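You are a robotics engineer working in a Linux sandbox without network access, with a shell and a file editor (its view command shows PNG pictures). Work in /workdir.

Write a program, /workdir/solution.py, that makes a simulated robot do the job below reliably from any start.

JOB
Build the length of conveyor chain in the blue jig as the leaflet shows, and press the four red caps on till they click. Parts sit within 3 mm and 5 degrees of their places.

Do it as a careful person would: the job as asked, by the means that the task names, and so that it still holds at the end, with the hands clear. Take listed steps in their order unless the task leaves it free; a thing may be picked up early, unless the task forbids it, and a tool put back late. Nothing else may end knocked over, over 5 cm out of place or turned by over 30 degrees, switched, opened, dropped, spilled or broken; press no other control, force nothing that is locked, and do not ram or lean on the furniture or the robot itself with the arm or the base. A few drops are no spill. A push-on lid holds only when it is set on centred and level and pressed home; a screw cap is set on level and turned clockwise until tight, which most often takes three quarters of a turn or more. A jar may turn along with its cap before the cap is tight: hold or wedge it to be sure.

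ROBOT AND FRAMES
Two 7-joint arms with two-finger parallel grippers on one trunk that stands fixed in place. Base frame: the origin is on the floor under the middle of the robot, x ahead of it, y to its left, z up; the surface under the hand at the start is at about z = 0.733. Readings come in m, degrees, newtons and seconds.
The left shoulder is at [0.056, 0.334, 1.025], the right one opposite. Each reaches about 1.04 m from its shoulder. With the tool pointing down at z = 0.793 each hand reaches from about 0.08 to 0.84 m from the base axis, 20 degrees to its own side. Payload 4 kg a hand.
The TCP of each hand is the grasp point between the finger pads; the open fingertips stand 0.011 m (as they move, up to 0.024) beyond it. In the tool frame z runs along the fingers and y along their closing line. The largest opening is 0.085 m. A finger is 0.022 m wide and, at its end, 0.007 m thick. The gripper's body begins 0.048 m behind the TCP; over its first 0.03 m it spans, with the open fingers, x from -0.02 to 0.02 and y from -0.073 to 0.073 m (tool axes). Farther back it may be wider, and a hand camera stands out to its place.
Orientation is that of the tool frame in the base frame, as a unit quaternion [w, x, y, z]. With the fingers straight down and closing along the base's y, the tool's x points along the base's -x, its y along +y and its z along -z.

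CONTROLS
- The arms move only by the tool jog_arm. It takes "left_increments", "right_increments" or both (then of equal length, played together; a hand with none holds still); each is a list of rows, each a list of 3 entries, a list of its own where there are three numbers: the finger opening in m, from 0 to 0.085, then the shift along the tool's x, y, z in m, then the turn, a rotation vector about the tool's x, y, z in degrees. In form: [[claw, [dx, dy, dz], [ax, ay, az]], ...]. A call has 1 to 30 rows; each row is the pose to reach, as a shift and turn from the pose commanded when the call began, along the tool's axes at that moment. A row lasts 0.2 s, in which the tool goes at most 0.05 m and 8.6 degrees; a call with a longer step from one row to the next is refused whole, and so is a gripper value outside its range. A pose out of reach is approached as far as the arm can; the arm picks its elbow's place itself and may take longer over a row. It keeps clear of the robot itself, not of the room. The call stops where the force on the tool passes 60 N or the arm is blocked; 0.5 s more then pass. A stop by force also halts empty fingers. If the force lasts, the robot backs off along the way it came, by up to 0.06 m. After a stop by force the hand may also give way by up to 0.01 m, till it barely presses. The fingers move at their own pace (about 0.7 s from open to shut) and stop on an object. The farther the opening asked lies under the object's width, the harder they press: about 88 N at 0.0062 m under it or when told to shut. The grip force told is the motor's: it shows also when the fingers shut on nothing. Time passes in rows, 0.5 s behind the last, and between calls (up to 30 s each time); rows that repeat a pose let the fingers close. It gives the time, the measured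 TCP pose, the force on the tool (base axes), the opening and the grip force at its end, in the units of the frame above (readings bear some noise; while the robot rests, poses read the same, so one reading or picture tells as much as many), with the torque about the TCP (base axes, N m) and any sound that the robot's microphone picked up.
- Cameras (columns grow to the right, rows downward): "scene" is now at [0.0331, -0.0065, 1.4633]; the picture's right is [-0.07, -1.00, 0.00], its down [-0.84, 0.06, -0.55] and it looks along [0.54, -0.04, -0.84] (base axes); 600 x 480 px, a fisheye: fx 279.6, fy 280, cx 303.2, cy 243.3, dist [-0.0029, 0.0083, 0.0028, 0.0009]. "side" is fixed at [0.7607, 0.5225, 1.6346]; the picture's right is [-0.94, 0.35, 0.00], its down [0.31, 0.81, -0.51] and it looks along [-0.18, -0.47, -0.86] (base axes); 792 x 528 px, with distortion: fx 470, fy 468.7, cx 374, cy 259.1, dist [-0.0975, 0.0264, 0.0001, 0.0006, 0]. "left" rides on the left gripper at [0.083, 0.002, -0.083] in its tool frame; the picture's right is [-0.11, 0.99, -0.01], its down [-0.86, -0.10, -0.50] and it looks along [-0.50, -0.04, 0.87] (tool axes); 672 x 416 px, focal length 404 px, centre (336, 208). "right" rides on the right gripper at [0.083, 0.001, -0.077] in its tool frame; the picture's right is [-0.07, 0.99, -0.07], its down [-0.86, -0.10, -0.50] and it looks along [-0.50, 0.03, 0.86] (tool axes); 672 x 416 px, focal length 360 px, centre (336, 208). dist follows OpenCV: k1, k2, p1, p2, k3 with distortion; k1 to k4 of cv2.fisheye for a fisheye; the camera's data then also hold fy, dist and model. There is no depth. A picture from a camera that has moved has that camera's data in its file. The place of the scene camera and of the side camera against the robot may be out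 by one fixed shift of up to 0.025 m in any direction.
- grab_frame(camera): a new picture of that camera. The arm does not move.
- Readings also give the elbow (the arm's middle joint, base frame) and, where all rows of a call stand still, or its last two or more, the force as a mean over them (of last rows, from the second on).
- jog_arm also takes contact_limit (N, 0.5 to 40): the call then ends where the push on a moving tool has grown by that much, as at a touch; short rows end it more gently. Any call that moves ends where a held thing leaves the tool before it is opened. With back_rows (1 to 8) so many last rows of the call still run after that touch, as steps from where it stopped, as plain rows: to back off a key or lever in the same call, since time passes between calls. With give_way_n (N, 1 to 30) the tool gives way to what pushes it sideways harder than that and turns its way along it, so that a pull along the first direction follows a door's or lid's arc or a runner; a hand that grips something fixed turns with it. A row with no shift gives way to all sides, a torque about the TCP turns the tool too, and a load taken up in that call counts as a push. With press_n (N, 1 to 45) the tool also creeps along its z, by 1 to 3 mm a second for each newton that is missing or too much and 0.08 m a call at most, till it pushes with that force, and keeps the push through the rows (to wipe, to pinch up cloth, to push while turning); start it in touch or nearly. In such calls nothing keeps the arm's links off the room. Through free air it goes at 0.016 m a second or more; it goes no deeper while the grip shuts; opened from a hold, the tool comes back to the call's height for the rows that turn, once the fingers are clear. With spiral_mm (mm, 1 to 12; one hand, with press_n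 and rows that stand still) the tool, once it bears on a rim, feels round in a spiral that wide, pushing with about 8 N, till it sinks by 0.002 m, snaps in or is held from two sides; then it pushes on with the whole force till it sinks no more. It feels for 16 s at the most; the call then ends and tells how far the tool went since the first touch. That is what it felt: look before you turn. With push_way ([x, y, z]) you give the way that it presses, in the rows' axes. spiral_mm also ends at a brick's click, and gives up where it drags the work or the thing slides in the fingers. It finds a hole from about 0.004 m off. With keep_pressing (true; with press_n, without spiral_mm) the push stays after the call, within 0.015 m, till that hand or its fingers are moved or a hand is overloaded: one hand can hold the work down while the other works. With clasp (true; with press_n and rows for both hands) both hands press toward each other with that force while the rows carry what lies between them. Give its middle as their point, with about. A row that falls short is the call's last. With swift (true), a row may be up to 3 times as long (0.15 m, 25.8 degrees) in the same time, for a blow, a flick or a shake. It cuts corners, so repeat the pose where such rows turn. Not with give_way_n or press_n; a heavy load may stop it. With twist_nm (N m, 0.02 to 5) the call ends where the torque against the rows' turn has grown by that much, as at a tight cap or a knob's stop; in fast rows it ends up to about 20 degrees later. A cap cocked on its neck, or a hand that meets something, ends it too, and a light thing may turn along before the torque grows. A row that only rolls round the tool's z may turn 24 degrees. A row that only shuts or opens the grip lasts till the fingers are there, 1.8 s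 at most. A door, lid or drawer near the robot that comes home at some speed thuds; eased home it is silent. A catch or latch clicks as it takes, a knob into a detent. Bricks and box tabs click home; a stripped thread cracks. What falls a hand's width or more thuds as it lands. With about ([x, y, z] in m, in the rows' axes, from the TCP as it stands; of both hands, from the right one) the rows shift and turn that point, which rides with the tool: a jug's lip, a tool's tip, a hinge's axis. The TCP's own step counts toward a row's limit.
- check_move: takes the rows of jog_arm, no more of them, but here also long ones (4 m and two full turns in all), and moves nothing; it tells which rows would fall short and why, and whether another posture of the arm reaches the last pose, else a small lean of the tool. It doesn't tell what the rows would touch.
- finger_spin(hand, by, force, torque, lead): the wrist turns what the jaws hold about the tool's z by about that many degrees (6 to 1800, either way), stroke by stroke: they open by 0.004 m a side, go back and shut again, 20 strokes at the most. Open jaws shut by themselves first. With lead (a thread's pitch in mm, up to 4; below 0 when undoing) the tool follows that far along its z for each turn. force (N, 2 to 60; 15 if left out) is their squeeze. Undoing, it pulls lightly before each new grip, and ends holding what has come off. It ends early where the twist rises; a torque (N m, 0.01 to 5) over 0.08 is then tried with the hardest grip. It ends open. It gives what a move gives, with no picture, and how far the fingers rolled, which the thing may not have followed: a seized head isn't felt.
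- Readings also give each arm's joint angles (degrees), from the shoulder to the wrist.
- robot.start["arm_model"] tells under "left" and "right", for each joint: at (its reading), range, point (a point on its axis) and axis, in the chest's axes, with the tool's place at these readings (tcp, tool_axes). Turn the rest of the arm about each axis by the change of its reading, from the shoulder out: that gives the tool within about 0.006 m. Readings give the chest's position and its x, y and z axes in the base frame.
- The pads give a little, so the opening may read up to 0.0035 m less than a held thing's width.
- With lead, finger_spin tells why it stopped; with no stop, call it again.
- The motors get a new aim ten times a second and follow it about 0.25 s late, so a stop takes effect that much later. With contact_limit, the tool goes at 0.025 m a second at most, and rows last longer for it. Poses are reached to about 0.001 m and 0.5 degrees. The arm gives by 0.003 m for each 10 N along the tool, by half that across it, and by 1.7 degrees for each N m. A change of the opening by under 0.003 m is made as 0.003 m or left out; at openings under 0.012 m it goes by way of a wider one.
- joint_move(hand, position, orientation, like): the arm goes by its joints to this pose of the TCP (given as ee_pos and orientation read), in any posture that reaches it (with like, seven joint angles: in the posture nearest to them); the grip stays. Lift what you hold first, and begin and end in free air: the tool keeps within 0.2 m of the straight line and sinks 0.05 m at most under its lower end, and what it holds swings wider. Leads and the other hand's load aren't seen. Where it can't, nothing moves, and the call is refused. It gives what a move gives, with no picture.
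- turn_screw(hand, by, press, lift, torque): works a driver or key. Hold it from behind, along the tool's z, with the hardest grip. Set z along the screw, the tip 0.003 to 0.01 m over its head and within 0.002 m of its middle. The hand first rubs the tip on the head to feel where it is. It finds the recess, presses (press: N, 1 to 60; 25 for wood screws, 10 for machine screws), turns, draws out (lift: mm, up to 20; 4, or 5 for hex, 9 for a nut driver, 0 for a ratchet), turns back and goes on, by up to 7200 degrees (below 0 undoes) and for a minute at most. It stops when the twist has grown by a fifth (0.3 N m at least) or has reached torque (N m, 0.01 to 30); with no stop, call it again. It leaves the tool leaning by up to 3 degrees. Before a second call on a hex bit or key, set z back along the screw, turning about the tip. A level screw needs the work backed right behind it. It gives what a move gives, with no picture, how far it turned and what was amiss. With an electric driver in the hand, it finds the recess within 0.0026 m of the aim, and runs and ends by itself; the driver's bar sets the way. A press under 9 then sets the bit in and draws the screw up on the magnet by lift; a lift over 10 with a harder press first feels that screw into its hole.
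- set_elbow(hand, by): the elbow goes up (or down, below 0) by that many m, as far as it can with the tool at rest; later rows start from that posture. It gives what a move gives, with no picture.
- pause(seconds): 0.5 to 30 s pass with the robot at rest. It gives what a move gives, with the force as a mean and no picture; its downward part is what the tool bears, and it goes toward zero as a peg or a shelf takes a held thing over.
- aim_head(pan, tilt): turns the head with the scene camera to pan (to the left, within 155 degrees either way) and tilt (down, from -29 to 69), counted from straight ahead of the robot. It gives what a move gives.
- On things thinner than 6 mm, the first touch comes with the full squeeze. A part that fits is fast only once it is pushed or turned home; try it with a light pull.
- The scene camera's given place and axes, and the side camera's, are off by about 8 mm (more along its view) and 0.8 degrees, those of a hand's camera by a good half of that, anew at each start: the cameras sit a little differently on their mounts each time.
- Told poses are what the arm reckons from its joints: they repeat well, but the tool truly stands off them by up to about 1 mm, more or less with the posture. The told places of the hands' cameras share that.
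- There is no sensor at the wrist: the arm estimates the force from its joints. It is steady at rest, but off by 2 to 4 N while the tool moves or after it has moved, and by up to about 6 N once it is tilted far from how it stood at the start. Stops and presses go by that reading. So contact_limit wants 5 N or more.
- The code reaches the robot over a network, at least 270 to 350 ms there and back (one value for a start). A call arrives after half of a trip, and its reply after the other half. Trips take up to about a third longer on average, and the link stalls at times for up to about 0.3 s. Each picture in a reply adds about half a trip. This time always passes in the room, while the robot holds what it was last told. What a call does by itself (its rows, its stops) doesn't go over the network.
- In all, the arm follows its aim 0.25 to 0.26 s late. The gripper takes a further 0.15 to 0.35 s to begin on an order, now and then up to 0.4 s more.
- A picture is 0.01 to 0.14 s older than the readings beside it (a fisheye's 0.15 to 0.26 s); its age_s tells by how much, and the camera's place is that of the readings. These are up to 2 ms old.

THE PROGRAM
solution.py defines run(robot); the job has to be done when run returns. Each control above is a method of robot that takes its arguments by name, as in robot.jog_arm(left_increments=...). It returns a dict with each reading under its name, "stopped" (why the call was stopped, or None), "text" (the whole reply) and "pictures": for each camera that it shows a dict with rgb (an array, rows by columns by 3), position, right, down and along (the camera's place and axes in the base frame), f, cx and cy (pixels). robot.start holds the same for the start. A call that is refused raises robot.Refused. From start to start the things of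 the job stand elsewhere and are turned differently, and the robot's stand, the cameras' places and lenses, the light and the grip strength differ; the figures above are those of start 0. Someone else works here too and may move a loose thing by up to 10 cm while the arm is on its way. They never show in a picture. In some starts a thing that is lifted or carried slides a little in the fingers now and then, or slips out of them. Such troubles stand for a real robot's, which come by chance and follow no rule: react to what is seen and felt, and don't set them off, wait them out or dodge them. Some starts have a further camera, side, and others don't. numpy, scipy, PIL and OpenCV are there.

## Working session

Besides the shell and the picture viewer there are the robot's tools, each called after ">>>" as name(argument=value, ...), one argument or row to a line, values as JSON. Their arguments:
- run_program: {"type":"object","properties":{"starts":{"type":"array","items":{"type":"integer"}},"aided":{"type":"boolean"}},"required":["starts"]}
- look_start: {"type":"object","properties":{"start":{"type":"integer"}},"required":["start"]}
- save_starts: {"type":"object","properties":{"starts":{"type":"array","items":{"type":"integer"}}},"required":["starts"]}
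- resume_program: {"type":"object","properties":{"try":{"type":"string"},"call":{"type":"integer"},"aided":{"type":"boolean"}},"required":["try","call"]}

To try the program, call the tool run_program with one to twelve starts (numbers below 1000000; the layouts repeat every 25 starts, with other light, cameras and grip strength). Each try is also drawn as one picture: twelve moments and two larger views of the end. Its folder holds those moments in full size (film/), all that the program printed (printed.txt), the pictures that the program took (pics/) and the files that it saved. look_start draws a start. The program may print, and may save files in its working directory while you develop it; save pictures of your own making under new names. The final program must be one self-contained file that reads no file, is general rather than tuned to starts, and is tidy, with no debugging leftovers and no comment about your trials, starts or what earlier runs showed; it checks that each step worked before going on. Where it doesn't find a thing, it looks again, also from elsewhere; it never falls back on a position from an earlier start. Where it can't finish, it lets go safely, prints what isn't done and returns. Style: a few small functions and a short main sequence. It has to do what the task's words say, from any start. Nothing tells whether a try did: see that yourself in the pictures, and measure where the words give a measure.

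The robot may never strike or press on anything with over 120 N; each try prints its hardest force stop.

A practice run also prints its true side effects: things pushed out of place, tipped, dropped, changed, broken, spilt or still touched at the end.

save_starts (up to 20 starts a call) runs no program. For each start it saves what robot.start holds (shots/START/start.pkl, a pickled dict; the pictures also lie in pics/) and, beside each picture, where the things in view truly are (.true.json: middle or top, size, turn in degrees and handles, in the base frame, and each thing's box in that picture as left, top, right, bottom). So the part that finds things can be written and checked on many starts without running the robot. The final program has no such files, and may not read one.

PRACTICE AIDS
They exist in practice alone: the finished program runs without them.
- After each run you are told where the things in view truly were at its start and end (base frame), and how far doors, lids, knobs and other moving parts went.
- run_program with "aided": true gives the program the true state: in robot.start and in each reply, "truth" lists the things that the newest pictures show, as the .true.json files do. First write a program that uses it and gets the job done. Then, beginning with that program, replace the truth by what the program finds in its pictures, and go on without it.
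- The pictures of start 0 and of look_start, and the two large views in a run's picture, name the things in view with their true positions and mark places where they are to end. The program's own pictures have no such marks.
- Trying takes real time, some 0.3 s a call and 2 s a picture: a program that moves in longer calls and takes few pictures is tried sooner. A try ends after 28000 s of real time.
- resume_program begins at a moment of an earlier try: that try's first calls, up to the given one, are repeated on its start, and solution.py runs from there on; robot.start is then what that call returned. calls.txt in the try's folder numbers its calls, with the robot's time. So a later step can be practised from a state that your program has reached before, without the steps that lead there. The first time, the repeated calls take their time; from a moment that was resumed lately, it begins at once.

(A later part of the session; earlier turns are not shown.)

```bash
cd /workdir && cat src/a_geom.py src/b_kit.py
```

```text
"""Builds the conveyor chain in the blue jig and presses the four caps on."""
import contextlib
import copy
import functools
import itertools
import re
from collections import namedtuple

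import cv2
import numpy as np
from numpy.linalg import inv, norm
from scipy.optimize import least_squares
from scipy.spatial import cKDTree
from scipy.spatial.distance import cdist
from scipy.spatial.transform import Rotation

MM = 0.001
UP = np.array([0.0, 0.0, 1.0])


class Trouble(Exception):
    """A step did not work."""


# ---------------------------------------------------------------- poses (4 x 4, metres and degrees)

def pose(place=(0, 0, 0), turn=(0, 0, 0)):
    out = np.eye(4)
    out[:3, :3] = cv2.Rodrigues(np.radians(np.asarray(turn, float)))[0]
    out[:3, 3] = place
    return out


def apply(frame, points):
    return np.asarray(points) @ frame[:3, :3].T + frame[:3, 3]


def nudged(frame, step):
    """The frame shifted and turned about its own origin, along the parent's axes."""
    out = pose(turn=step[3:6]) @ frame
    out[:3, 3] = frame[:3, 3] + step[:3]
    return out


def raised(frame, height):
    return pose(UP * height) @ frame


def turn_of(frame):
    return Rotation.from_matrix(frame[:3, :3]).as_rotvec(degrees=True)


def yaw_of(frame):
    return np.degrees(np.arctan2(frame[1, 0], frame[0, 0]))


def tilt_of(frame):
    return np.degrees(np.arccos(np.clip(frame[2, 2], -1, 1)))


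def unit(vectors):
    return vectors / (norm(vectors, axis=-1, keepdims=True) + 1e-12)


def best(count, trials):
    """So many of the (score, thing) pairs, the best first."""
    return sorted(trials, key=lambda trial: -trial[0])[:count]


def grid(*axes):
    return np.array(list(itertools.product(*axes)), float)


# ---------------------------------------------------------------- shapes

def slab(z0, z1, r=0.0, a=0.0, b=0.0, x=0.0, y=0.0, bevel=0.0):
    """An upright prism in mm: a rectangle of half sides a, b at x, y, grown by the radius r."""
    return np.array([z0, z1, r, a, b, x, y, bevel]) * MM


def ring(z, r, a, b, x, y, spacing):
    """Points and tangents round a slab's outline at the height z."""
    points, tangents = [], []
    corners = np.array([(a, b), (-a, b), (-a, -b), (a, -b)]) + (x, y)
    for k, (corner, following) in enumerate(zip(corners, np.roll(corners, -1, 0))):
        on_arc, on_side = (round(length / spacing) for length in (r * np.pi / 2, norm(following - corner)))
        angles = np.pi / 2 * (k + np.r_[(np.arange(on_arc) + 0.5) / max(on_arc, 1), np.ones(on_side)])
        shares = np.r_[np.zeros(on_arc), (np.arange(on_side) + 0.5) / max(on_side, 1)]
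        flat = corner + np.outer(shares, following - corner) + r * np.c_[np.cos(angles), np.sin(angles)]
        points.append(np.c_[flat, np.full(len(flat), z)])
        tangents.append(np.c_[-np.sin(angles), np.cos(angles), 0 * angles])
    return np.vstack(points), np.vstack(tangents)


class Shape:
    """Slabs with round holes. Filler slabs hide and obstruct, but their edges are not looked for."""

    def __init__(self, slabs, holes=(), filler=(), scale=1.0, spacing=1.5):
        self.slabs, self.holes, self.filler = ([s * scale for s in group] for group in (slabs, holes, filler))
        self.spacing = spacing * MM * scale
        rims = []
        for z0, z1, r, a, b, x, y, bevel in self.slabs:
            rims += [(z0, r, a, b, x, y), (z1, r - bevel, a, b, x, y)] if z1 > z0 else [(z0, r, a, b, x, y)]
            rims += [(z1 - bevel, r, a, b, x, y)] * (bevel > 0.9 * MM * scale).item()
        for z0, z1, r, a, b, x, y, bevel in self.holes:
            rims += [(z0, r, a, b, x, y), (z1, r + bevel, a, b, x, y)]
        self.points, self.tangents = map(np.vstack, zip(*(ring(*rim, self.spacing) for rim in rims)))
        z0, z1, r, a, b, x, y, _ = np.transpose(self.slabs + self.filler)
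        self.low = np.min([x - a - r, y - b - r, z0], axis=1)
        self.high = np.max([x + a + r, y + b + r, z1], axis=1)
        self.radius, self.half = r[0], a[0]

    def distance(self, points, horizon):
        """Signed distance of points from the solid, cut off at the horizon."""
        out = np.full(points.shape[:-1], float(horizon))
        near = np.all((points > self.low - horizon) & (points < self.high + horizon), axis=-1)
        px, py, pz = points[near].T
        best = out[near]
        for z0, z1, r, a, b, x, y, bevel in self.slabs + self.filler:
            dx, dy = abs(px - x) - a, abs(py - y) - b
            side = np.hypot(np.maximum(dx, 0), np.maximum(dy, 0)) + np.minimum(np.maximum(dx, dy), 0) - r
            best = np.minimum(best, np.max([side, z0 - pz, pz - z1, (side + pz - z1 + bevel) * 0.707], axis=0))
        for _, _, r, _, _, x, y, _ in self.holes:
            best = np.maximum(best, np.minimum(r - np.hypot(px - x, py - y), horizon))
        out[near] = best
        return out

    def edges(self, eye):
        """Rim points, and points where round walls turn away from the eye, with their tangents."""
        points, tangents = [self.points], [self.tangents]
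        for z0, z1, r, a, b, x, y, bevel in self.slabs:
            heights = np.arange(z0 + self.spacing / 2, z1 - bevel, self.spacing)
            for cx, cy in dict.fromkeys([(a, b), (-a, b), (-a, -b), (a, -b)] if r else []):
                dx, dy = eye[0] - x - cx, eye[1] - y - cy
                for sign in (1, -1) if np.hypot(dx, dy) > r else ():
                    angle = np.arctan2(dy, dx) + sign * np.arccos(r / np.hypot(dx, dy))
                    ox, oy = r * np.cos(angle), r * np.sin(angle)
                    if ox * cx >= 0 and oy * cy >= 0:
                        points.append(np.outer(heights, UP) + (x + cx + ox, y + cy + oy, 0))
                        tangents.append(np.tile(UP, (len(heights), 1)))
        return np.vstack(points), np.vstack(tangents)


class Body:
    def __init__(self, kind, shape, frame):
        self.kind, self.shape, self.frame = kind, shape, frame

    @property
    def middle(self):
        return apply(self.frame, (self.shape.low + self.shape.high) / 2)

    @property
    def points(self):
        return apply(self.frame, self.shape.points)

    def at(self, frame):
        return Body(self.kind, self.shape, frame)

    def turned(self, turn):
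        return self.at(pose(self.middle, turn) @ pose(-self.middle) @ self.frame)

    def distance(self, points, horizon=0.01):
        return self.shape.distance(apply(inv(self.frame), points), horizon)


def clearance(points, bodies, horizon=0.01):
    """Distance of each point from the nearest of the bodies, cut off at the horizon."""
    out = np.full(points.shape[:-1], float(horizon))
    flat = points.reshape(-1, 3)
    low, high = flat.min(0, initial=np.inf), flat.max(0, initial=-np.inf)
    for body in bodies:
        middle = body.middle
        if norm(middle - np.clip(middle, low, high)) < norm(body.shape.high - body.shape.low) / 2 + horizon:
            out = np.minimum(out, body.distance(points, horizon))
    return out


# ---------------------------------------------------------------- the kit and the hand (mm, before scaling)

HALF = 25.4  # from a link's middle to each of its posts or holes
BOTH = (1, -1)
RACK_HEIGHT = 15 * MM
ROUGH_TABLE = 0.733
FULL_GAP = 0.085
PLAY = 0.009  # how much wider than the part the fingers come down
CARRY = 0.095  # how high over the table a part is carried
CHAIN_TOP = 66
# The leaflet's steps in order. Seats are counted in HALFs along the jig. A part that has come within `slack` of its
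# height is in its pocket or on the posts of its carriers. Tilts are the ways in which it can lie on the table.
Step = namedtuple("Step", "colour seats height slack carriers tilts")
STEPS = {"pin link": Step("yellow", (2, -2), 16, 2.7, (), (0, 103, 180)),
         "bush link": Step("black", (0, 4, -4), 21, 4, ("jig", "pin link"), (0, 105, 180)),
         "roller": Step("steel", (5, 3, 1, -1, -3, -5), 26, 4, ("bush link",), (0, 90)),
         "inner plate": Step("black", (4, 0, -4), 42, 2.4, ("bush link",), (0,)),
         "outer plate": Step("yellow", (2, -2), 47, 4, ("pin link",), (0,)),
         "cap": Step("red", (3, 1, -1, -3), 52, 4, ("pin link",), (0, 90, 180))}
FINGER = Shape([slab(0.05, 1.6, 5, 5.93, 25, y=29.8), slab(1.6, 6.7, 5, 5.93, 25, y=29.8)],
               filler=[slab(7, 17, a=7.5, b=30, y=35), slab(0, 45, a=14, b=20, y=57)])


def kit_shapes(scale):
    def pair(*sizes, x=HALF, y=0.0, **more):
        return [slab(*sizes, x=k * x, y=k * y, **more) for k in BOTH]

    plate = [slab(0.3, 4.7, 14.85, HALF)]
    jig = ([slab(0.7, 15.7, a=167.5, b=35.7), slab(15.7, 21.1, a=8.7, b=15.4)]
           + pair(15.7, 21, a=152.1, b=5.3, x=0, y=20.7) + pair(15.7, 21.1, a=30.1, b=15.4, x=122)
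           + pair(21.1, 39.1, 6, x=5 * HALF, bevel=1.4)
           + pair(17.3, 17.3, 4.8, x=160, y=27) + pair(17.3, 17.3, 4.8, x=160, y=-27))
    return {"jig": Shape(jig, scale=scale, spacing=2.5),
            "pin link": Shape(plate + pair(4.7, 45.5, 5.95, bevel=1.4), scale=scale),
            "bush link": Shape(plate + pair(4.7, 25.7, 9.35, bevel=0.6), pair(0, 25.7, 6.5), scale=scale),
            "roller": Shape([slab(0.4, 16.05, 15.85, bevel=0.2)], [slab(0.4, 16.05, 10.15, bevel=0.4)], scale=scale),
            "inner plate": Shape(plate, pair(0.3, 4.7, 9.93), scale=scale),
            "outer plate": Shape(plate, pair(0.3, 4.7, 6.33), scale=scale),
            "cap": Shape([slab(0.3, 14.1, 11.35, bevel=2.3), slab(0.3, 0.3, 6.3)], scale=scale)}


def leaflet_shape(scale):
    return Shape([slab(0, 0, a=220, b=165, y=165), slab(0, 0, a=70, b=139, y=148.5),
                  slab(0, 0, a=209.3, b=46.3, y=148.5)],
                 filler=[slab(-40, 0, a=220, b=165, y=165)], scale=scale, spacing=5)


def rack_shape(half):
    return Shape([slab(-9, 6, a=half, b=56)] + [slab(0, RACK_HEIGHT / MM, a=half, b=3.2, y=k * 33.5) for k in BOTH])


def symmetries(shape):
    return np.array([pose(turn=(0, 0, turn)) for turn in range(0, 360, 180 if shape.half else 15)])


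def laid(shape, tilt):
    """The frame of a part that rests at that tilt with its middle over the origin."""
    points = apply(pose(turn=(tilt, 0, 0)), shape.points)
    return pose((0, -points[:, 1].mean(), shape.low[2] - points[:, 2].min()), (tilt, 0, 0))


def distinct_yaws(shape, tilt, step):
    return np.arange(0, 360 if tilt % 180 else 180 if shape.half else 1, step)


def colour_of(tint):
    red, yellow, dark = tint
    if red > 0.45:
        return {"red"}
    grey = abs(red) < 0.14 and -0.33 < yellow < 0.1
    return {name for name, fits in [("yellow", yellow > 0.25 or dark < 0), ("black", grey and dark > 0.35),
                                    ("steel", grey and dark < 1)] if fits}


def fingertip(gap):
    """How far the fingertips stand beyond the TCP: the fingers swing forward on their links as they shut."""
    return np.sqrt(0.05715 ** 2 - (gap / 2 - 0.005) ** 2) - 0.032


def fingers_at(tool, gap):
    return [Body("finger", FINGER, tool @ pose(turn=(0, 0, turn)) @ pose((0, gap / 2, fingertip(gap)), (-90, 0, 0)))
            for turn in (0, 180)]


def hand_points(gap):
    """Points that fill the fingers, the gripper's body, the camera and the wrist, in the tool's frame."""
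    def box(spacing, *limits):
        return grid(*(np.linspace(low, high, round((high - low) / spacing) + 1) for low, high in limits)) * MM

    finger = np.vstack([box(6, (-11, 11), (0, 7), (-36, 0)), box(7, (-7.5, 7.5), (15, 15), (-36, -7)),
                        box(10, (-15, 15), (0, 30), (-65, -42))]) + (0, gap / 2, fingertip(gap))
    return np.vstack([finger, finger * (1, -1, 1), box(14, (-20, 20), (-70, 70), (-76, -48)),
                      box(22, (-42, 42), (-45, 45), (-140, -80)), box(22, (60, 108), (-24, 24), (-110, -66)),
                      box(45, (-48, 85), (-48, 48), (-190, -150)), box(48, (-48, 48), (-48, 48), (-330, -230))])
```

```bash
cd /workdir && cat src/c_vision.py
```

```text
# ---------------------------------------------------------------- pictures

SIGHT_STEPS = np.r_[0.7, 1.5, np.arange(3, 50, 2.5), np.arange(52, 110, 4)] * MM
BINS = 12


def camera_frame(picture):
    axes = np.transpose([picture["right"], picture["down"], picture["along"]])
    return pose(picture["position"], Rotation.from_matrix(axes).as_rotvec(degrees=True))


def find_edges(image):
    """Edge points to a fraction of a pixel, the angles of their normals, and their strengths (0 to 1)."""
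    gx, gy = cv2.Sobel(image, -1, 1, 0) / 8, cv2.Sobel(image, -1, 0, 1) / 8
    xx, yy, xy = (gx * gx).mean(2), (gy * gy).mean(2), (gx * gy).mean(2)
    angle, size = np.arctan2(2 * xy, xx - yy) / 2, np.sqrt(np.hypot(2 * xy, xx - yy))
    v, u = np.indices(size.shape, np.float32)
    nu, nv = np.cos(angle), np.sin(angle)
    ahead, behind = (cv2.remap(size, u + k * nu, v + k * nv, cv2.INTER_LINEAR) for k in (1, -1))
    floor = max(0.8, 3.2 * np.quantile(size, 0.4))
    peak = (size > floor) & (size >= ahead) & (size > behind)
    peak[:2] = peak[-2:] = peak[:, :2] = peak[:, -2:] = False
    _, labels, stats, _ = cv2.connectedComponentsWithStats(peak.astype(np.uint8))
    peak &= stats[labels, cv2.CC_STAT_AREA] >= 5
    shift = (ahead - behind)[peak] / (2 * (2 * size - ahead - behind)[peak])
    places = np.c_[u[peak] + shift * nu[peak], v[peak] + shift * nv[peak]]
    return places, angle[peak], np.minimum(size[peak] / (2.5 * floor), 1)


def with_direction(places, angles, weight):
    return np.c_[places, weight * np.cos(2 * angles), weight * np.sin(2 * angles)]


def edge_maps(places, angles, size, slack):
    """For each edge direction, a map that is high within `slack` cells of such an edge and nil at its border."""
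    maps, cells = np.zeros((BINS, size[1], size[0]), np.float32), np.rint(places).astype(int)
    inside = np.all((cells >= 0) & (cells < size), axis=1)
    for k in range(BINS):
        blank = np.ones(maps.shape[1:], np.uint8)
        blank[tuple(cells[inside & (abs(np.sin(angles - k * np.pi / BINS)) < 0.3), ::-1].T)] = 0
        distance = cv2.distanceTransform(blank, cv2.DIST_L2, 3)[1:-1, 1:-1]
        maps[k, 1:-1, 1:-1] = np.exp(-np.minimum(distance / slack, 5) ** 2)
    return maps


def normal_angles(tangents):
    return np.arctan2(tangents[:, 0], -tangents[:, 1])


def bins_of(angles):
    return np.rint(angles * BINS / np.pi).astype(int) % BINS


def evenly(pixels):
    """Weights, 1 on average, that keep edges from counting twice where they fall together in the picture."""
    weights = 1 / np.exp(-cdist(pixels, pixels, "sqeuclidean") / 25).sum(1)
    return weights * len(weights) / (weights.sum() or 1)


def find_tints(image):
    """Each pixel's redness, yellowness and darkness, judged against the light table top."""
    light = image.sum(2)
    table = image[(light >= np.quantile(light, 0.7)) & (light <= np.quantile(light, 0.9))].mean(0)
    return np.log((image + 8) / (table + 8)) @ np.float32([[1, 0, 0], [-1, 1, -1], [0, -1, 0]])


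class View:
    """A hand camera's picture with its edges, and where the tool and the camera stood."""

    def __init__(self, picture, tool, mount, gap):
        self.tool, self.mount, self.gap = tool, mount, gap
        self.focal, self.centre = picture["f"], np.array([picture["cx"], picture["cy"]]) - 0.5
        image = cv2.GaussianBlur(np.asarray(picture["rgb"], np.float32), (0, 0), 0.8)
        self.size, self.tints = np.array(image.shape[1::-1]), find_tints(image)
        self.places, self.angles, self.strengths = find_edges(image)
        self.tree = cKDTree(with_direction(self.places, self.angles, 4))

    @property
    def camera(self):
        return self.tool @ self.mount

    @property
    def fingers(self):
        return fingers_at(self.tool, self.gap)

    @functools.lru_cache(2)
    def maps(self):
        strong = self.strengths > 0.5
        return edge_maps(self.places[strong], self.angles[strong], self.size, 3)

    def moved(self, tool, gap):
        """The same camera on a hand that stands elsewhere, to foresee what it would show."""
        other = copy.copy(self)
        other.tool, other.gap = tool, gap
        return other

    @functools.lru_cache(2)
    def without(self, bodies):
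        """The same view with the edges played down that these bodies account for."""
        drawn = [self.drawn(inv(self.camera) @ body.frame, self.outline(body, bodies)) for body in bodies]
        tree = cKDTree(np.vstack([with_direction(*pair, 4) for pair in drawn]))
        other = copy.copy(self)
        other.strengths = self.strengths * np.where(tree.query(self.tree.data)[0] < 3.5, 0.3, 1)
        return other

    def pixels(self, seen):
        return self.focal * seen[..., :2] / np.maximum(seen[..., 2:], 0.01) + self.centre

    def project(self, points):
        return self.pixels(apply(inv(self.camera), points))

    def inside(self, pixels, margin=3):
        return np.all((pixels >= margin) & (pixels < self.size - 1 - margin), axis=-1)

    def on_level(self, pixels, height):
        """Where the rays through the pixels meet the level plane at that height."""
        slopes = (np.atleast_2d(pixels) - self.centre) / self.focal
        rays = np.c_[slopes, np.ones(len(slopes))] @ self.camera[:3, :3].T
        eye = self.camera[:3, 3]
        return eye + rays * (height - eye[2]) / np.minimum(rays[:, 2:], -0.05)

    def tint(self, points):
        u, v = np.clip(np.rint(self.project(points)).astype(int), 0, self.size - 1).T
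        return np.median(self.tints[v, u], axis=0)

    def hidden(self, points, bodies, margin=-0.1 * MM, steps=SIGHT_STEPS):
        rays = points[:, None] + unit(self.camera[:3, 3] - points)[:, None] * steps[:, None]
        return (clearance(rays, bodies, 2 * MM) < margin).any(1)

    def behind_fingers(self, points):
        eye = self.camera[:3, 3]
        rays = points - eye
        return self.hidden(eye + unit(rays) * np.minimum(norm(rays, axis=1), 0.17)[:, None], self.fingers, 0.7 * MM)

    def outline(self, body, others=(), stride=1, margin=3):
        """The body's edge points that this view should show, in its own frame, with their tangents."""
        local, tangents = (a[::stride] for a in body.shape.edges((inv(body.frame) @ self.camera)[:3, 3]))
        points = apply(body.frame, local)
        keep = self.inside(self.project(points), margin)
        keep[keep] = ~self.hidden(points[keep], [body], steps=SIGHT_STEPS[:21])
        keep[keep] = ~self.hidden(points[keep], others)
        if body.kind != "finger" and margin > 0:
            keep[keep] = ~self.behind_fingers(points[keep])
        return local[keep], tangents[keep]

    def drawn(self, seen_frame, outline):
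        """Pixels and normal angles of an outline whose frame is given in the camera's axes."""
        local, tangents = outline
        pixels = self.pixels(apply(seen_frame, local))
        return pixels, normal_angles(self.pixels(apply(seen_frame, local + 0.1 * MM * tangents)) - pixels)

    def match(self, seen_frame, outline):
        """For each outline point: the nearest like edge point, the normal, and how far the match is trusted."""
        pixels, angles = self.drawn(seen_frame, outline)
        nearest = self.tree.query(with_direction(pixels, angles, 4))[1]
        normals = np.c_[np.cos(angles), np.sin(angles)]
        offsets = self.places[nearest] - pixels
        aside = offsets[:, 0] * normals[:, 1] - offsets[:, 1] * normals[:, 0]
        alike = (abs(np.sin(self.angles[nearest] - angles)) < 0.4) & (abs(aside) < 1.5 + 0.3 * norm(offsets, axis=1))
        return self.places[nearest], normals, self.strengths[nearest] * alike

    def support(self, body, others=()):
        """For each edge point of the body that should show, how well it does (0 to about 1)."""
        outline, seen = self.outline(body, others), inv(self.camera) @ body.frame
        found, normals, trust = self.match(seen, outline)
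        pixels = self.drawn(seen, outline)[0]
        return evenly(pixels) * trust * np.exp(-(((pixels - found) * normals).sum(1) / 1.3) ** 2)

    def score(self, body, others=()):
        support = self.support(body, others)
        return support.sum() / max(len(support), 25)

    def coincide(self, body, other):
        """Whether the other body accounts for much the same edges."""
        eye = self.camera[:3, 3]
        ours, theirs = (unit(each.points[::2] - eye) * norm(body.middle - eye) for each in (body, other))
        return np.isfinite(cKDTree(theirs).query(ours, distance_upper_bound=2.5 * MM)[0]).mean() > 0.45

    def slide(self, body, reach, others=(), stride=3, margin=3):
        """Slides the body's outline over the picture: the best score and the body shifted there on its level."""
        outline = self.outline(body, others, stride, margin)
        if len(outline[0]) < 10:
            return 0.0, body
        pixels, angles = self.drawn(inv(self.camera) @ body.frame, outline)
        count = int(reach * self.focal / apply(inv(self.camera), body.middle)[2] / 2) + 1
        shifts = 2 * np.arange(-count, count + 1)
        u, v = (np.clip(np.rint(pixels[:, k, None]).astype(int) + shifts, 0, self.size[k] - 1) for k in (0, 1))
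        hits = self.maps()[bins_of(angles)[:, None, None], v[:, :, None], u[:, None, :]]
        scores = np.tensordot(np.float32(evenly(pixels) / len(pixels)), hits, 1)
        row, column = np.unravel_index(scores.argmax(), scores.shape)
        anchor = apply(body.frame, outline[0].mean(0))
        goal = self.on_level(self.project(anchor) + shifts[[column, row]], anchor[2])[0]
        return float(scores[row, column]), body.at(pose(goal - anchor) @ body.frame)

    def fitted(self, body, spread, others=()):
        """The body at the pose that suits the edges best; it may move by about `spread` (mm and degrees)."""
        free = np.diag(np.multiply(spread, [MM, MM, MM, 1, 1, 1]))[np.flatnonzero(spread)]
        to_camera, values = inv(self.camera), np.zeros(len(free))

        def frame(trial):
            return nudged(body.frame, trial @ free)

        for gates in ((4, 3, 2.2, 1.6), (1.3, 1.0, 1.0)):
            outline = self.outline(body.at(frame(values)), others)
            for gate in gates:
                found, normals, trust = self.match(to_camera @ frame(values), outline)
                miss, *stepped = [((self.pixels(apply(to_camera @ frame(trial), outline[0])) - found) * normals).sum(1)
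                                  for trial in [values, *(values + 0.01 * np.eye(len(free)))]]
                slopes, step = (stepped - miss) / 0.01, 0 * values
                for _ in range(3):
                    weighted = slopes * trust / (1 + ((miss + step @ slopes) / gate) ** 2) ** 2 / (2 * gate) ** 2
                    step = -np.linalg.solve(weighted @ slopes.T + np.eye(len(free)), weighted @ miss + values)
                values = values + step
        return body.at(frame(values))

    def refitted(self, body, tight, loose, others=()):
        """The body fitted within the tight spread, unless the loose one suits the edges clearly better."""
        plain = self.fitted(body, tight, others)
        ray = plain.middle - self.camera[:3, 3]
        starts = [plain.at(pose(ray / ray[2] * k * loose[2] * MM) @ plain.frame) for k in (0, 1, -1)]
        freer = max((self.fitted(start, loose, others) for start in starts), key=lambda fit: self.score(fit, others))
        return freer if self.score(freer, others) > self.score(plain, others) + 0.1 else plain


class Plan:
    """A view's edges as seen from above, for finding level outlines anywhere on the table."""
    CELL, RIM = 1.5 * MM, 36

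    def __init__(self, view, level, low, high):
        self.eye, self.level = view.camera[:3, 3], level
        corners = view.on_level(grid((0, view.size[0]), (0, view.size[1])), level)[:, :2]
        self.low = np.maximum(corners.min(0), low) - self.RIM * self.CELL
        size = np.maximum((np.minimum(corners.max(0), high) - self.low) / self.CELL + self.RIM, 2 * self.RIM + 1)
        places = view.on_level(view.places, level)
        ahead = view.on_level(view.places + np.c_[-np.sin(view.angles), np.cos(view.angles)], level)
        self.maps = edge_maps((places[:, :2] - self.low) / self.CELL, normal_angles(ahead - places),
                              size.astype(int), 1.7)

    def search(self, rings, height, yaws):
        """Where the rings, at that height over the table, meet edges: (place, yaw) pairs, the best first."""
        points, tangents = map(np.vstack, zip(*(ring(0, r, a, 0, 0, 0, 4 * MM) for r, a in rings)))
        zoom = (self.eye[2] - self.level) / (self.eye[2] - self.level - height)
        rows, columns = np.subtract(self.maps.shape[1:], 2 * self.RIM)
        scores = np.zeros((len(yaws), rows, columns), np.float32)
        for score, turn in zip(scores, (pose(turn=(0, 0, yaw)) for yaw in yaws)):
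            cells = np.rint(apply(turn, points) * zoom / self.CELL).astype(int) + self.RIM
            for k, (u, v, _) in zip(bins_of(normal_angles(apply(turn, tangents))), np.clip(cells, 0, 2 * self.RIM)):
                score += self.maps[k, v:v + rows, u:u + columns]
        best = scores.max(0)
        peaks = np.argwhere((best > 0.42 * len(points)) & (best == cv2.dilate(best, np.ones((13, 13)))))
        return [(self.eye + (np.r_[self.low + np.add((u, v), self.RIM) * self.CELL, self.level] - self.eye) / zoom,
                 yaws[scores[:, v, u].argmax()]) for v, u in sorted(peaks, key=lambda peak: -best[tuple(peak)])]
```

```bash
cd /workdir && cat src/d_arm.py src/f_grips.py
```

```text
# ---------------------------------------------------------------- arms

PARKS = {"left": (0.36, 0.42, 1.02), "right": (0.36, -0.33, 1.02)}
SWIVELS = np.radians(np.arange(-60, 61, 7.5))


def tool_pose(place, heading=0.0, lean=0.0, roll=0.0):
    """Fingers down with the camera toward the heading; a lean swings the fingertips that way."""
    return pose(place, (0, 0, heading)) @ pose(turn=(0, -lean, 0)) @ pose(turn=(180 + roll, 0, 0))


def swing(axis, angles):
    """Rotation matrices about the y axis (1) or the z axis (2) for an array of angles."""
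    out = np.zeros(np.shape(angles) + (3, 3))
    i, j = (axis + 1) % 3, (axis + 2) % 3
    out[..., axis, axis] = 1
    out[..., i, i] = out[..., j, j] = np.cos(angles)
    out[..., j, i], out[..., i, j] = np.sin(angles), -np.sin(angles)
    return out


class Linkage:
    """An arm as a ball shoulder, an elbow and a ball wrist: good enough to choose postures."""

    def __init__(self, model, side):
        points = np.array(model["arm_model"][side]["point"])
        self.shoulder = points[1] + model["chest position"]
        self.head = np.array(model["pictures"]["scene"]["position"])
        self.lengths = norm(np.diff([*points[[1, 3, 5]], model["arm_model"][side]["tcp"]], axis=0), axis=1)
        self.other_park = PARKS["left" if side == "right" else "right"]
        self.wall = pose((0, -0.47, 0), (0, 0, 90))  # assumed close till the jig is found; x points away from it
        self.signs = np.array([-1, 1, 1, 1, 1, 1, 1] if side == "left" else [1, 1, -1, 1, -1, 1, -1])

    def from_wall(self, points):
        return (points - self.wall[:3, 3]) @ self.wall[:3, 0]

    def frames(self, joints):
        """The frames of the elbow, the wrist and the tool."""
        angles, out = self.signs * joints, [pose(self.shoulder)]
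        for twist, bend, length in zip(angles[::2], angles[1::2], self.lengths):
            out.append(out[-1] @ pose(turn=(0, 0, twist)) @ pose(turn=(0, bend, 0)) @ pose(UP * length))
        return np.array([out[1], out[2], out[3] @ pose(turn=(0, 0, angles[6] + 180))])

    def postures(self, tools):
        """For each tool pose and elbow swivel: the joint angles and their strain (1 or more is ruled out)."""
        tools = np.asarray(tools)[..., None, :, :]
        upper, fore, hand = self.lengths
        wrist = tools[..., :3, 3] - hand * tools[..., :3, 2]
        span = norm(wrist - self.shoulder, axis=-1, keepdims=True)
        out = (wrist - self.shoulder) / span
        left = unit(np.cross(UP, out))
        along = np.clip((span ** 2 + upper ** 2 - fore ** 2) / (2 * span), -upper, upper)
        aside = np.cos(SWIVELS)[:, None] * np.cross(out, left) + np.sin(SWIVELS)[:, None] * left
        elbow = self.shoulder + along * out + np.sqrt(upper ** 2 - along ** 2) * aside
        axes, angles = np.eye(3), []
        for link in (elbow - self.shoulder, wrist - elbow, tools[..., :3, 2]):
            x, y, z = np.moveaxis((link[..., None, :] @ axes)[..., 0, :], -1, 0)
            angles += [np.arctan2(y, x), np.arctan2(np.hypot(x, y), z)]
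            axes = axes @ swing(2, angles[-2]) @ swing(1, angles[-1])
        x, y, _ = np.moveaxis((-tools[..., None, :3, 0] @ axes)[..., 0, :], -1, 0)
        joints = np.degrees(np.stack(angles + [np.arctan2(y, x)], -1)) * self.signs
        x, y, _ = np.moveaxis(np.array([wrist, tools[..., :3, 3]]) - self.other_park, -1, 0)
        beside = -y * np.sign(self.other_park[1])
        apart = np.hypot(np.clip(x - 0.05, 0, 0.185), np.maximum(beside, 0)).min(0)
        nearness = [(span[..., 0] - 0.66) / 0.062, (0.36 - span[..., 0]) / 0.085, (0.26 - apart) / 0.07,
                    (50 - joints[..., 5]) / 28, (joints[..., 5] - 90) / 20,
                    (abs(joints[..., 0]) - 60) / 50, (abs(joints[..., 2]) - 70) / 50,
                    (abs(joints[..., 4]) - 80) / 70, (abs(joints[..., 6]) - 110) / 52,
                    (0.32 - norm(elbow - self.head, axis=-1)) / 0.09, (0.26 - tools[..., 0, 3]) / 0.1,
                    (0.17 - self.from_wall(elbow)) / 0.06, (0.15 - self.from_wall(wrist)) / 0.055]
        nearness = np.maximum(np.broadcast_arrays(*nearness, abs(SWIVELS) / 1.3), 0)
        return joints, np.where(nearness.max(0) < 1, (nearness ** 2).sum(0) / len(nearness), nearness.max(0))

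    def strain(self, tools):
        return self.postures(tools)[1].min(-1)

    def posture(self, tool, like, pull):
        joints, strain = self.postures(tool)
        return joints[np.argmin(strain + 9 * (strain >= 1) + pull * (((joints - like) / 90) ** 2).sum(-1))]

    def route(self, first, last, is_clear, depth=3):
        """Postures through which joint moves keep the tool clear of things and near the straight line."""
        shares = np.array([0, 0.1, 0.3, 0.5, 0.7, 0.9, 1])
        frames = np.array([self.frames(first + share * (last - first)) for share in shares])
        tools, room = frames[:, 2], self.from_wall(frames[:, :2, :3, 3]).min(1)
        off = (tools - tools[0])[:, :3, 3] - np.outer(shares, (tools[-1] - tools[0])[:3, 3])
        tame = norm(off, axis=1).max() < 0.06 and room.min() > min(room[0], room[-1], 0.11) - 0.01
        if depth == 0 or (tame and all(map(is_clear, tools[1:-1]))):
            return [last]
        shifts = sorted(grid((0, -0.04, -0.08, -0.14), (0, -0.05, 0.05), (0, 0.015, 0.04, 0.08)), key=norm)
        for tool in (pose(shift - share * off[3]) @ tools[3] for share in (1, 0) for shift in shifts):
            if self.strain(tool) < 1 and is_clear(pose((0.015, 0, -0.015)) @ tool):
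                middle = self.posture(tool, (first + last) / 2, 5)
                return self.route(first, middle, is_clear, depth - 1) + self.route(middle, last, is_clear, depth - 1)
        return [last]


class Arm:
    """Moves one hand to poses in the base frame and takes its pictures."""

    def __init__(self, robot, side):
        self.robot, self.side, self.reply = robot, side, robot.start
        self.outward = 1 if side == "left" else -1
        self.linkage = Linkage(robot.start, side)
        self.aim, self.opening = self.tool, min(self.gap, FULL_GAP)
        self.held = self.view = None  # the held part's frame is given in the tool's axes
        self.floor, self.tall_things = ROUGH_TABLE + CARRY, []  # what a travelling hand keeps over and clear of
        self.pressing = self.clicked = False
        self.told_mount = self.mount = inv(self.tool) @ camera_frame(robot.start["pictures"][side])

    @property
    def tool(self):
        turn = Rotation.from_quat(np.roll(self.reply[self.side + "_orientation"], -1))
        return pose(self.reply[self.side + "_ee_pos"], turn.as_rotvec(degrees=True))

    @property
    def gap(self):
        return self.reply[self.side + "_finger_gap"]

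    @property
    def gripping(self):
        return self.gap > self.opening + 0.003

    @property
    def joints(self):
        return np.array(self.reply[self.side + "_joint angles"])

    def read(self, reply, aim):
        """Takes in the reply to a move toward the aim; false if the move was stopped or fell short."""
        self.reply, arrived = reply, not reply["stopped"] and "out of reach" not in reply["text"]
        self.aim = aim if arrived else self.tool
        self.clicked |= bool(re.search("heard:.*(snap|click)", reply["text"]))
        if self.held and (not self.gripping or "left the tool" in reply["text"]):
            kind, self.held = self.held.kind, None
            raise Trouble(f"the {kind} slipped out of the fingers")
        return arrived

    def jog(self, goal=None, opening=None, step=0.03, rest=0, **options):
        """Goes straight to the goal, by `step` a row; false if it did not get there."""
        if self.pressing and goal is not None:
            self.by_joints(self.tool, self.joints)
        change = inv(self.aim) @ (self.aim if goal is None else goal)
        shift, turn = change[:3, 3], turn_of(change)
        self.opening = self.opening if opening is None else float(np.clip(opening, 0, FULL_GAP))
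        count = min(int(max(norm(shift) / step, norm(turn) / 6)) + 1, 30 - rest)
        shares = np.minimum(np.arange(1, count + rest + 1) / count, 1)
        rows = [[self.opening, (share * shift).tolist(), (share * turn).tolist()] for share in shares]
        return self.read(self.robot.jog_arm(**{self.side + "_increments": rows}, **options), self.aim @ change)

    def over(self, goal):
        return self.tool[2, 3] - goal[2, 3]

    def lower(self, goal, beyond, slack):
        """Feels its way down to a little beyond the goal; false if it is stopped more than `slack` over it."""
        for limit in (6, 10):
            self.jog(raised(goal, -beyond), step=1.2 * MM, contact_limit=limit)
            if self.over(goal) <= slack:
                return True
        return False

    def press(self, force, rows, **options):
        """Pushes straight down. This leaves the commanded pose inside the work till a joint move sets it anew."""
        self.jog(rest=rows, press_n=force, push_way=(-self.aim[2, :3]).tolist(), **options)
        self.aim, self.pressing = self.tool, True

    def by_joints(self, goal, joints):
        self.pressing, quaternion = False, np.roll(Rotation.from_matrix(goal[:3, :3]).as_quat(), 1)
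        try:
            return self.read(self.robot.joint_move(hand=self.side, position=goal[:3, 3].tolist(),
                                                   orientation=quaternion.tolist(), like=joints.tolist()), goal)
        except self.robot.Refused:
            return norm((goal - self.tool)[:3, 3]) < 0.1 and self.jog(goal)

    def travel(self, goal):
        """Goes to the goal by the joints, through postures that keep the elbow in and the hand over the parts."""
        points = np.vstack([hand_points(self.gap)] + ([self.held.points] if self.held else []))

        def room(tool):
            return np.array([apply(tool, points)[:, 2].min(), clearance(apply(tool, points), self.tall_things).min()])

        least = np.min([room(self.tool), room(goal), (self.floor, 0.01)], axis=0) - 0.003
        route = self.linkage.route(self.joints, self.linkage.posture(goal, self.joints, 0.01),
                                   lambda tool: all(room(tool) > least))
        for joints, stop in zip(route, [self.linkage.frames(joints)[2] for joints in route[:-1]] + [goal]):
            if not self.by_joints(stop, joints):
                raise Trouble(f"the {self.side} arm was held up on its way")

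    def rise(self):
        if self.aim[2, 3] < self.floor + 0.035:
            self.jog(raised(self.aim, self.floor + 0.04 - self.aim[2, 3]), step=0.01)

    def let_go(self):
        self.held = None
        if self.gripping:
            self.jog(opening=self.gap + PLAY)
        self.rise()

    def park(self):
        if norm(self.aim[:3, 3] - PARKS[self.side]) > 0.01:
            self.travel(tool_pose(PARKS[self.side]))

    def viewpoint(self, target, distance, heading, lean):
        """The cost and the tool pose of the best view of the target from about that heading and lean."""
        angles = grid(np.arange(-135, 136, 15), np.arange(0, 66, 5))
        tools = np.array([tool_pose(target, *pair) for pair in angles]) @ pose(-apply(self.mount, UP * distance))
        strain, hand = self.linkage.strain(tools), hand_points(FULL_GAP)
        costs = 5 * strain + (((angles - (heading, lean)) / (70, 25)) ** 2).sum(1)
        for k in np.argsort(costs):
            points = apply(tools[k], hand)
            if strain[k] < 1 and points[:, 2].min() > self.floor and clearance(points, self.tall_things).min() > 0.009:
                return costs[k], tools[k]
        return np.inf, None

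    def look(self):
        self.read(self.robot.pause(seconds=0.5), self.aim)
        picture = self.robot.grab_frame(camera=self.side)["pictures"][self.side]
        self.view = View(picture, camera_frame(picture) @ inv(self.told_mount), self.mount, self.gap)
        return self.view
# ---------------------------------------------------------------- choosing grips

LEANS = (-20, -10, 0, 10, 20, 30, 40, 50)
Grip = namedtuple("Grip", "frame width cost")  # the tool's pose in the part's frame
Stopover = namedtuple("Stopover", "release rest cost")  # the part's frame as it is let go, and as it then lies
Choice = namedtuple("Choice", "cost arm part grip stopover")


def pinch(pad, width, cost, aside=0.0):
    """The grip that has the pads' point 5 mm from their tips, and that many mm off their middle, at the pose."""
    return Grip(pad @ pose((aside * MM, 0, 5 * MM - fingertip(width))), width, cost)


def upright_grip(x, low, width, heading, lean, roll, cost):
    """A grip at x along the part, with the pads' lowest corners `low` mm over its underside."""
    aside, slant = 6 * np.clip(lean / 25, -1, 1), np.radians(abs(lean))
    height = low + 5 * np.cos(slant) + (11 - abs(aside)) * np.sin(slant)
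    return pinch(tool_pose((x, 0, height * MM), heading, lean, roll), width, cost + ((lean - 25) / 50) ** 2, aside)


@functools.cache
def seating_grips(kind, shape):
    """Ways to hold a part for building it in, apart from those that its symmetry adds."""
    if not shape.half:
        return [upright_grip(0, low, 2 * shape.radius, 0, lean, 0, low / 15) for low, lean in grid((2.5, 5), LEANS)]
    if "plate" in kind:
        return [upright_grip(x, low, 2 * shape.radius, 0, lean, roll, abs(x) * 20 + (low + 1.5) * (10 + abs(lean)) / 99)
                for x, low, lean, roll in grid((0, -0.008, 0.008), (-1.5, 1.5), LEANS, range(-18, 19, 6))
                if low < 0 or abs(roll) < 10]
    _, top, radius = shape.slabs[1][:3]
    lows = top / MM - np.array([17, 11] if top < 0.035 else [27, 18])
    across_both = [upright_grip(0, low, 2 * (shape.half + radius), 90, lean, 0, (low - lows[0]) / 40)
                   for low, lean in grid(lows, LEANS)]
    return across_both + [upright_grip(shape.half, lows[0], 2 * radius, heading, lean, 0, 1.3)
                          for heading, lean in grid(range(0, 360, 20), LEANS)]


@functools.cache
def turning_grips(kind, shape):
    """Further ways to hold a part, for turning it over."""
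    if "plate" in kind:
        return []
    z0, z1, radius, *_, bevel = shape.slabs[1 if shape.half else 0]
    width, line = 2 * (shape.half + radius), np.outer(np.arange(z0, z1 - bevel, MM), UP)
    if shape.half:
        grips = [pinch(tool_pose(UP * 0.001, 0, 180 + lean, roll), 2 * shape.radius, 1)
                 for lean, roll in grid((0, 20, 40), (-15, 0, 15))]
        edge = pose((0, shape.radius - 5 * MM, z0 / 2), (-90, 0, 0))
        grips += [pinch(edge @ tool_pose((0, 0, 0), heading, lean), z0, 2)
                  for heading, lean in grid((0, 180), (0, 20, 40))]
    else:
        grips = [pinch(pose(UP * z1 / 2, (90 * k, 0, 0)), z1 - z0, 1, aside) for k, aside in grid(BOTH, (-4, 0, 4))]
    hand = hand_points(width + 2 * MM)
    for lean, y, z in grid(range(-180, 180, 10), (-7 * MM, -4 * MM, -MM, 2 * MM), np.linspace(z0, z1, 6)):
        grip = pinch(tool_pose((0, y * np.copysign(1, lean), z), 90, lean), width, 0)
        across, _, along = apply(inv(grip.frame), line).T
        covered = np.sum((abs(across) < 10 * MM) & (along < fingertip(width) - MM))
        lowered = apply(grip.frame, hand)[:, None] - np.outer((0, 1.5, 3), UP * MM)
        if covered > 4 and shape.distance(lowered, MM).min() > 0:
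            grips.append(grip._replace(cost=12 / covered))
    return grips


def pose_costs(arm, scene, tools, gap, but=None):
    """What each tool pose costs in strain and in nearness to things; infinite where it can't be taken."""
    hand, costs = hand_points(gap), np.full(tools.shape[:-2], np.inf)
    usable = (tools[..., 2, 2] < -0.3) & (abs(tools[..., 2, 1]) < 0.65)
    usable[usable] = (tools[usable, 2, :3] @ hand.T).min(1) + tools[usable, 2, 3] > scene.table + 0.3 * MM
    above = tools[usable]
    above[:, 2, 3] = np.maximum(above[:, 2, 3], scene.table + CARRY + 0.03)
    strain = np.maximum(arm.linkage.strain(tools[usable]), arm.linkage.strain(above))
    usable[usable] = strain < 1
    tools = tools[usable]
    points = hand @ tools[:, :3, :3].swapaxes(1, 2) + tools[:, None, :3, 3]
    things = scene.things(but)
    room = np.minimum(clearance(points, things), clearance(points + UP * 0.004, things)).min(1)
    bumps = sum((norm(tools[:, :3, 3] - tool[:3, 3], axis=1) < 0.03) * (tools[:, :3, 1] @ tool[:3, 1]) ** 8
                for tool in scene.blocked)
    costs[usable] = (6 * strain[strain < 1] + 0.2 * norm(tools[:, :3, :3] - arm.aim[:3, :3], axis=(1, 2)) + 2 * bumps
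                     + 5 * abs(tools[:, 2, 1]) + np.where(room > MM, 2 * (1 - room / 0.01) ** 4, np.inf))
    return costs


def poking_tools(point, leans=(0, 25), roll=0):
    """Tool poses that have the tips of the shut fingers on the point; with a roll, only their lowest corner."""
    return np.array([pose(point) @ upright_grip(0, 0, 0, heading, lean, roll, 0).frame @ pose((0, -0.3 * roll * MM, 0))
                     for heading, lean in grid(range(0, 360, 15), leans)])


def dragging_tools(part):
    """A plate is hooked by a hole; other parts are taken along by their tops."""
    if "plate" in part.kind:
        return np.vstack([poking_tools(apply(part.frame, (k * part.shape.half, 0, 0.004)), [40], 15) for k in BOTH])
    x, y, _ = flesh(part).mean(0)
    return poking_tools((x, y, part.points[norm(part.points[:, :2] - (x, y), axis=1) < 0.018, 2].max()))


def choose_drag(arms, scene, part):
    """The hand, the tool pose and the shift that best slide a hemmed-in part to where it has room."""
    def crowding(shifts):
        return (clearance(part.points[::3] + 2 * MM * UP + shifts[:, None], scene.things(part)) < 0).mean()

    tools, ways, options = dragging_tools(part), ring(0, 1, 0, 0, 0, 0, np.pi / 12)[0], []
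    for shift in np.vstack([0.02 * ways, 0.04 * ways]):
        path = np.outer((0, 0.3, 0.6, 1), shift)
        cost = 300 * crowding(path) + 100 * crowding(shift + 0.014 * ways) + 20 * norm(shift)
        for arm in arms:
            costs = np.max([pose_costs(arm, scene, pose(step) @ tools, 0, part) for step in path], axis=0)
            options.append((-cost - costs.min(), (arm, tools[costs.argmin()], shift)))
    merit, drag = best(1, options)[0]
    if np.isinf(merit):
        raise Trouble(f"the {part.kind} lies where the fingers can't get at it")
    return drag


class Planner:
    """Chooses grips that get a part to its seat; with `regrips`, also by way of setting it down on the table."""

    def __init__(self, arms, scene, kind, number, regrips):
        self.arms, self.scene, self.shape = arms, scene, scene.shapes[kind]
        seating = seating_grips(kind, self.shape)
        self.grips = seating + (turning_grips(kind, self.shape) if regrips else [])
        self.frames, self.widths, self.own = map(np.array, zip(*self.grips))
        self.onward = self.best_costs(scene.seat(kind, number))  # for each arm and grip: the rest of the way
        self.onward[:, len(seating):] = np.inf
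        self.stopovers, self.via = list(self.ways_to_set_down(kind)) if regrips else [], np.full(self.onward.shape, -1)
        tables = [(self.best_costs(stop.release), self.best_costs(stop.rest)) for stop in self.stopovers]
        for _, (k, (putting, taking)) in itertools.product(range(regrips), enumerate(tables)):
            costs = putting + self.stopovers[k].cost + (taking + self.own + self.onward).min()
            self.via[costs < self.onward] = k
            self.onward = np.minimum(self.onward, costs)

    def ways_to_set_down(self, kind):
        """A part that is let go aslant settles by itself; a round one may roll off if it is left on its side."""
        for spot, tilt in itertools.product(self.scene.free_spots(), STEPS[kind].tilts[:2]):
            slants = (0,) if "plate" in kind else (0, 25) if "link" in kind else (0, 12) if tilt else (0, 25, 42)
            for yaw, slant in grid(distinct_yaws(self.shape, tilt, 45), slants):
                frame = pose(spot, (0, 0, yaw))
                yield Stopover(raised(frame, 2 * MM) @ laid(self.shape, tilt + slant), frame @ laid(self.shape, tilt),
                               4 + (slant / 35) ** 2 + 4 * (tilt == 90))

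    def costs(self, arm, frame, but=None):
        """The cost of each grip in each of its symmetric copies, with the part at that frame."""
        tools = frame @ symmetries(self.shape) @ self.frames[:, None]
        costs = np.empty(tools.shape[:2])
        for width in np.unique(self.widths):
            costs[self.widths == width] = pose_costs(arm, self.scene, tools[self.widths == width], width + PLAY, but)
        return costs

    def best_costs(self, frame):
        return np.array([self.costs(arm, frame).min(1) for arm in self.arms])

    def choose(self, arm, part):
        side = self.arms.index(arm)
        costs = self.costs(arm, part.frame, part) + (self.own + self.onward[side])[:, None]
        k, turn = np.unravel_index(costs.argmin(), costs.shape)
        grip = self.grips[k]._replace(frame=symmetries(self.shape)[turn] @ self.frames[k])
        return Choice(costs.min(), arm, part, grip, (self.stopovers + [None])[self.via[side, k]])
```

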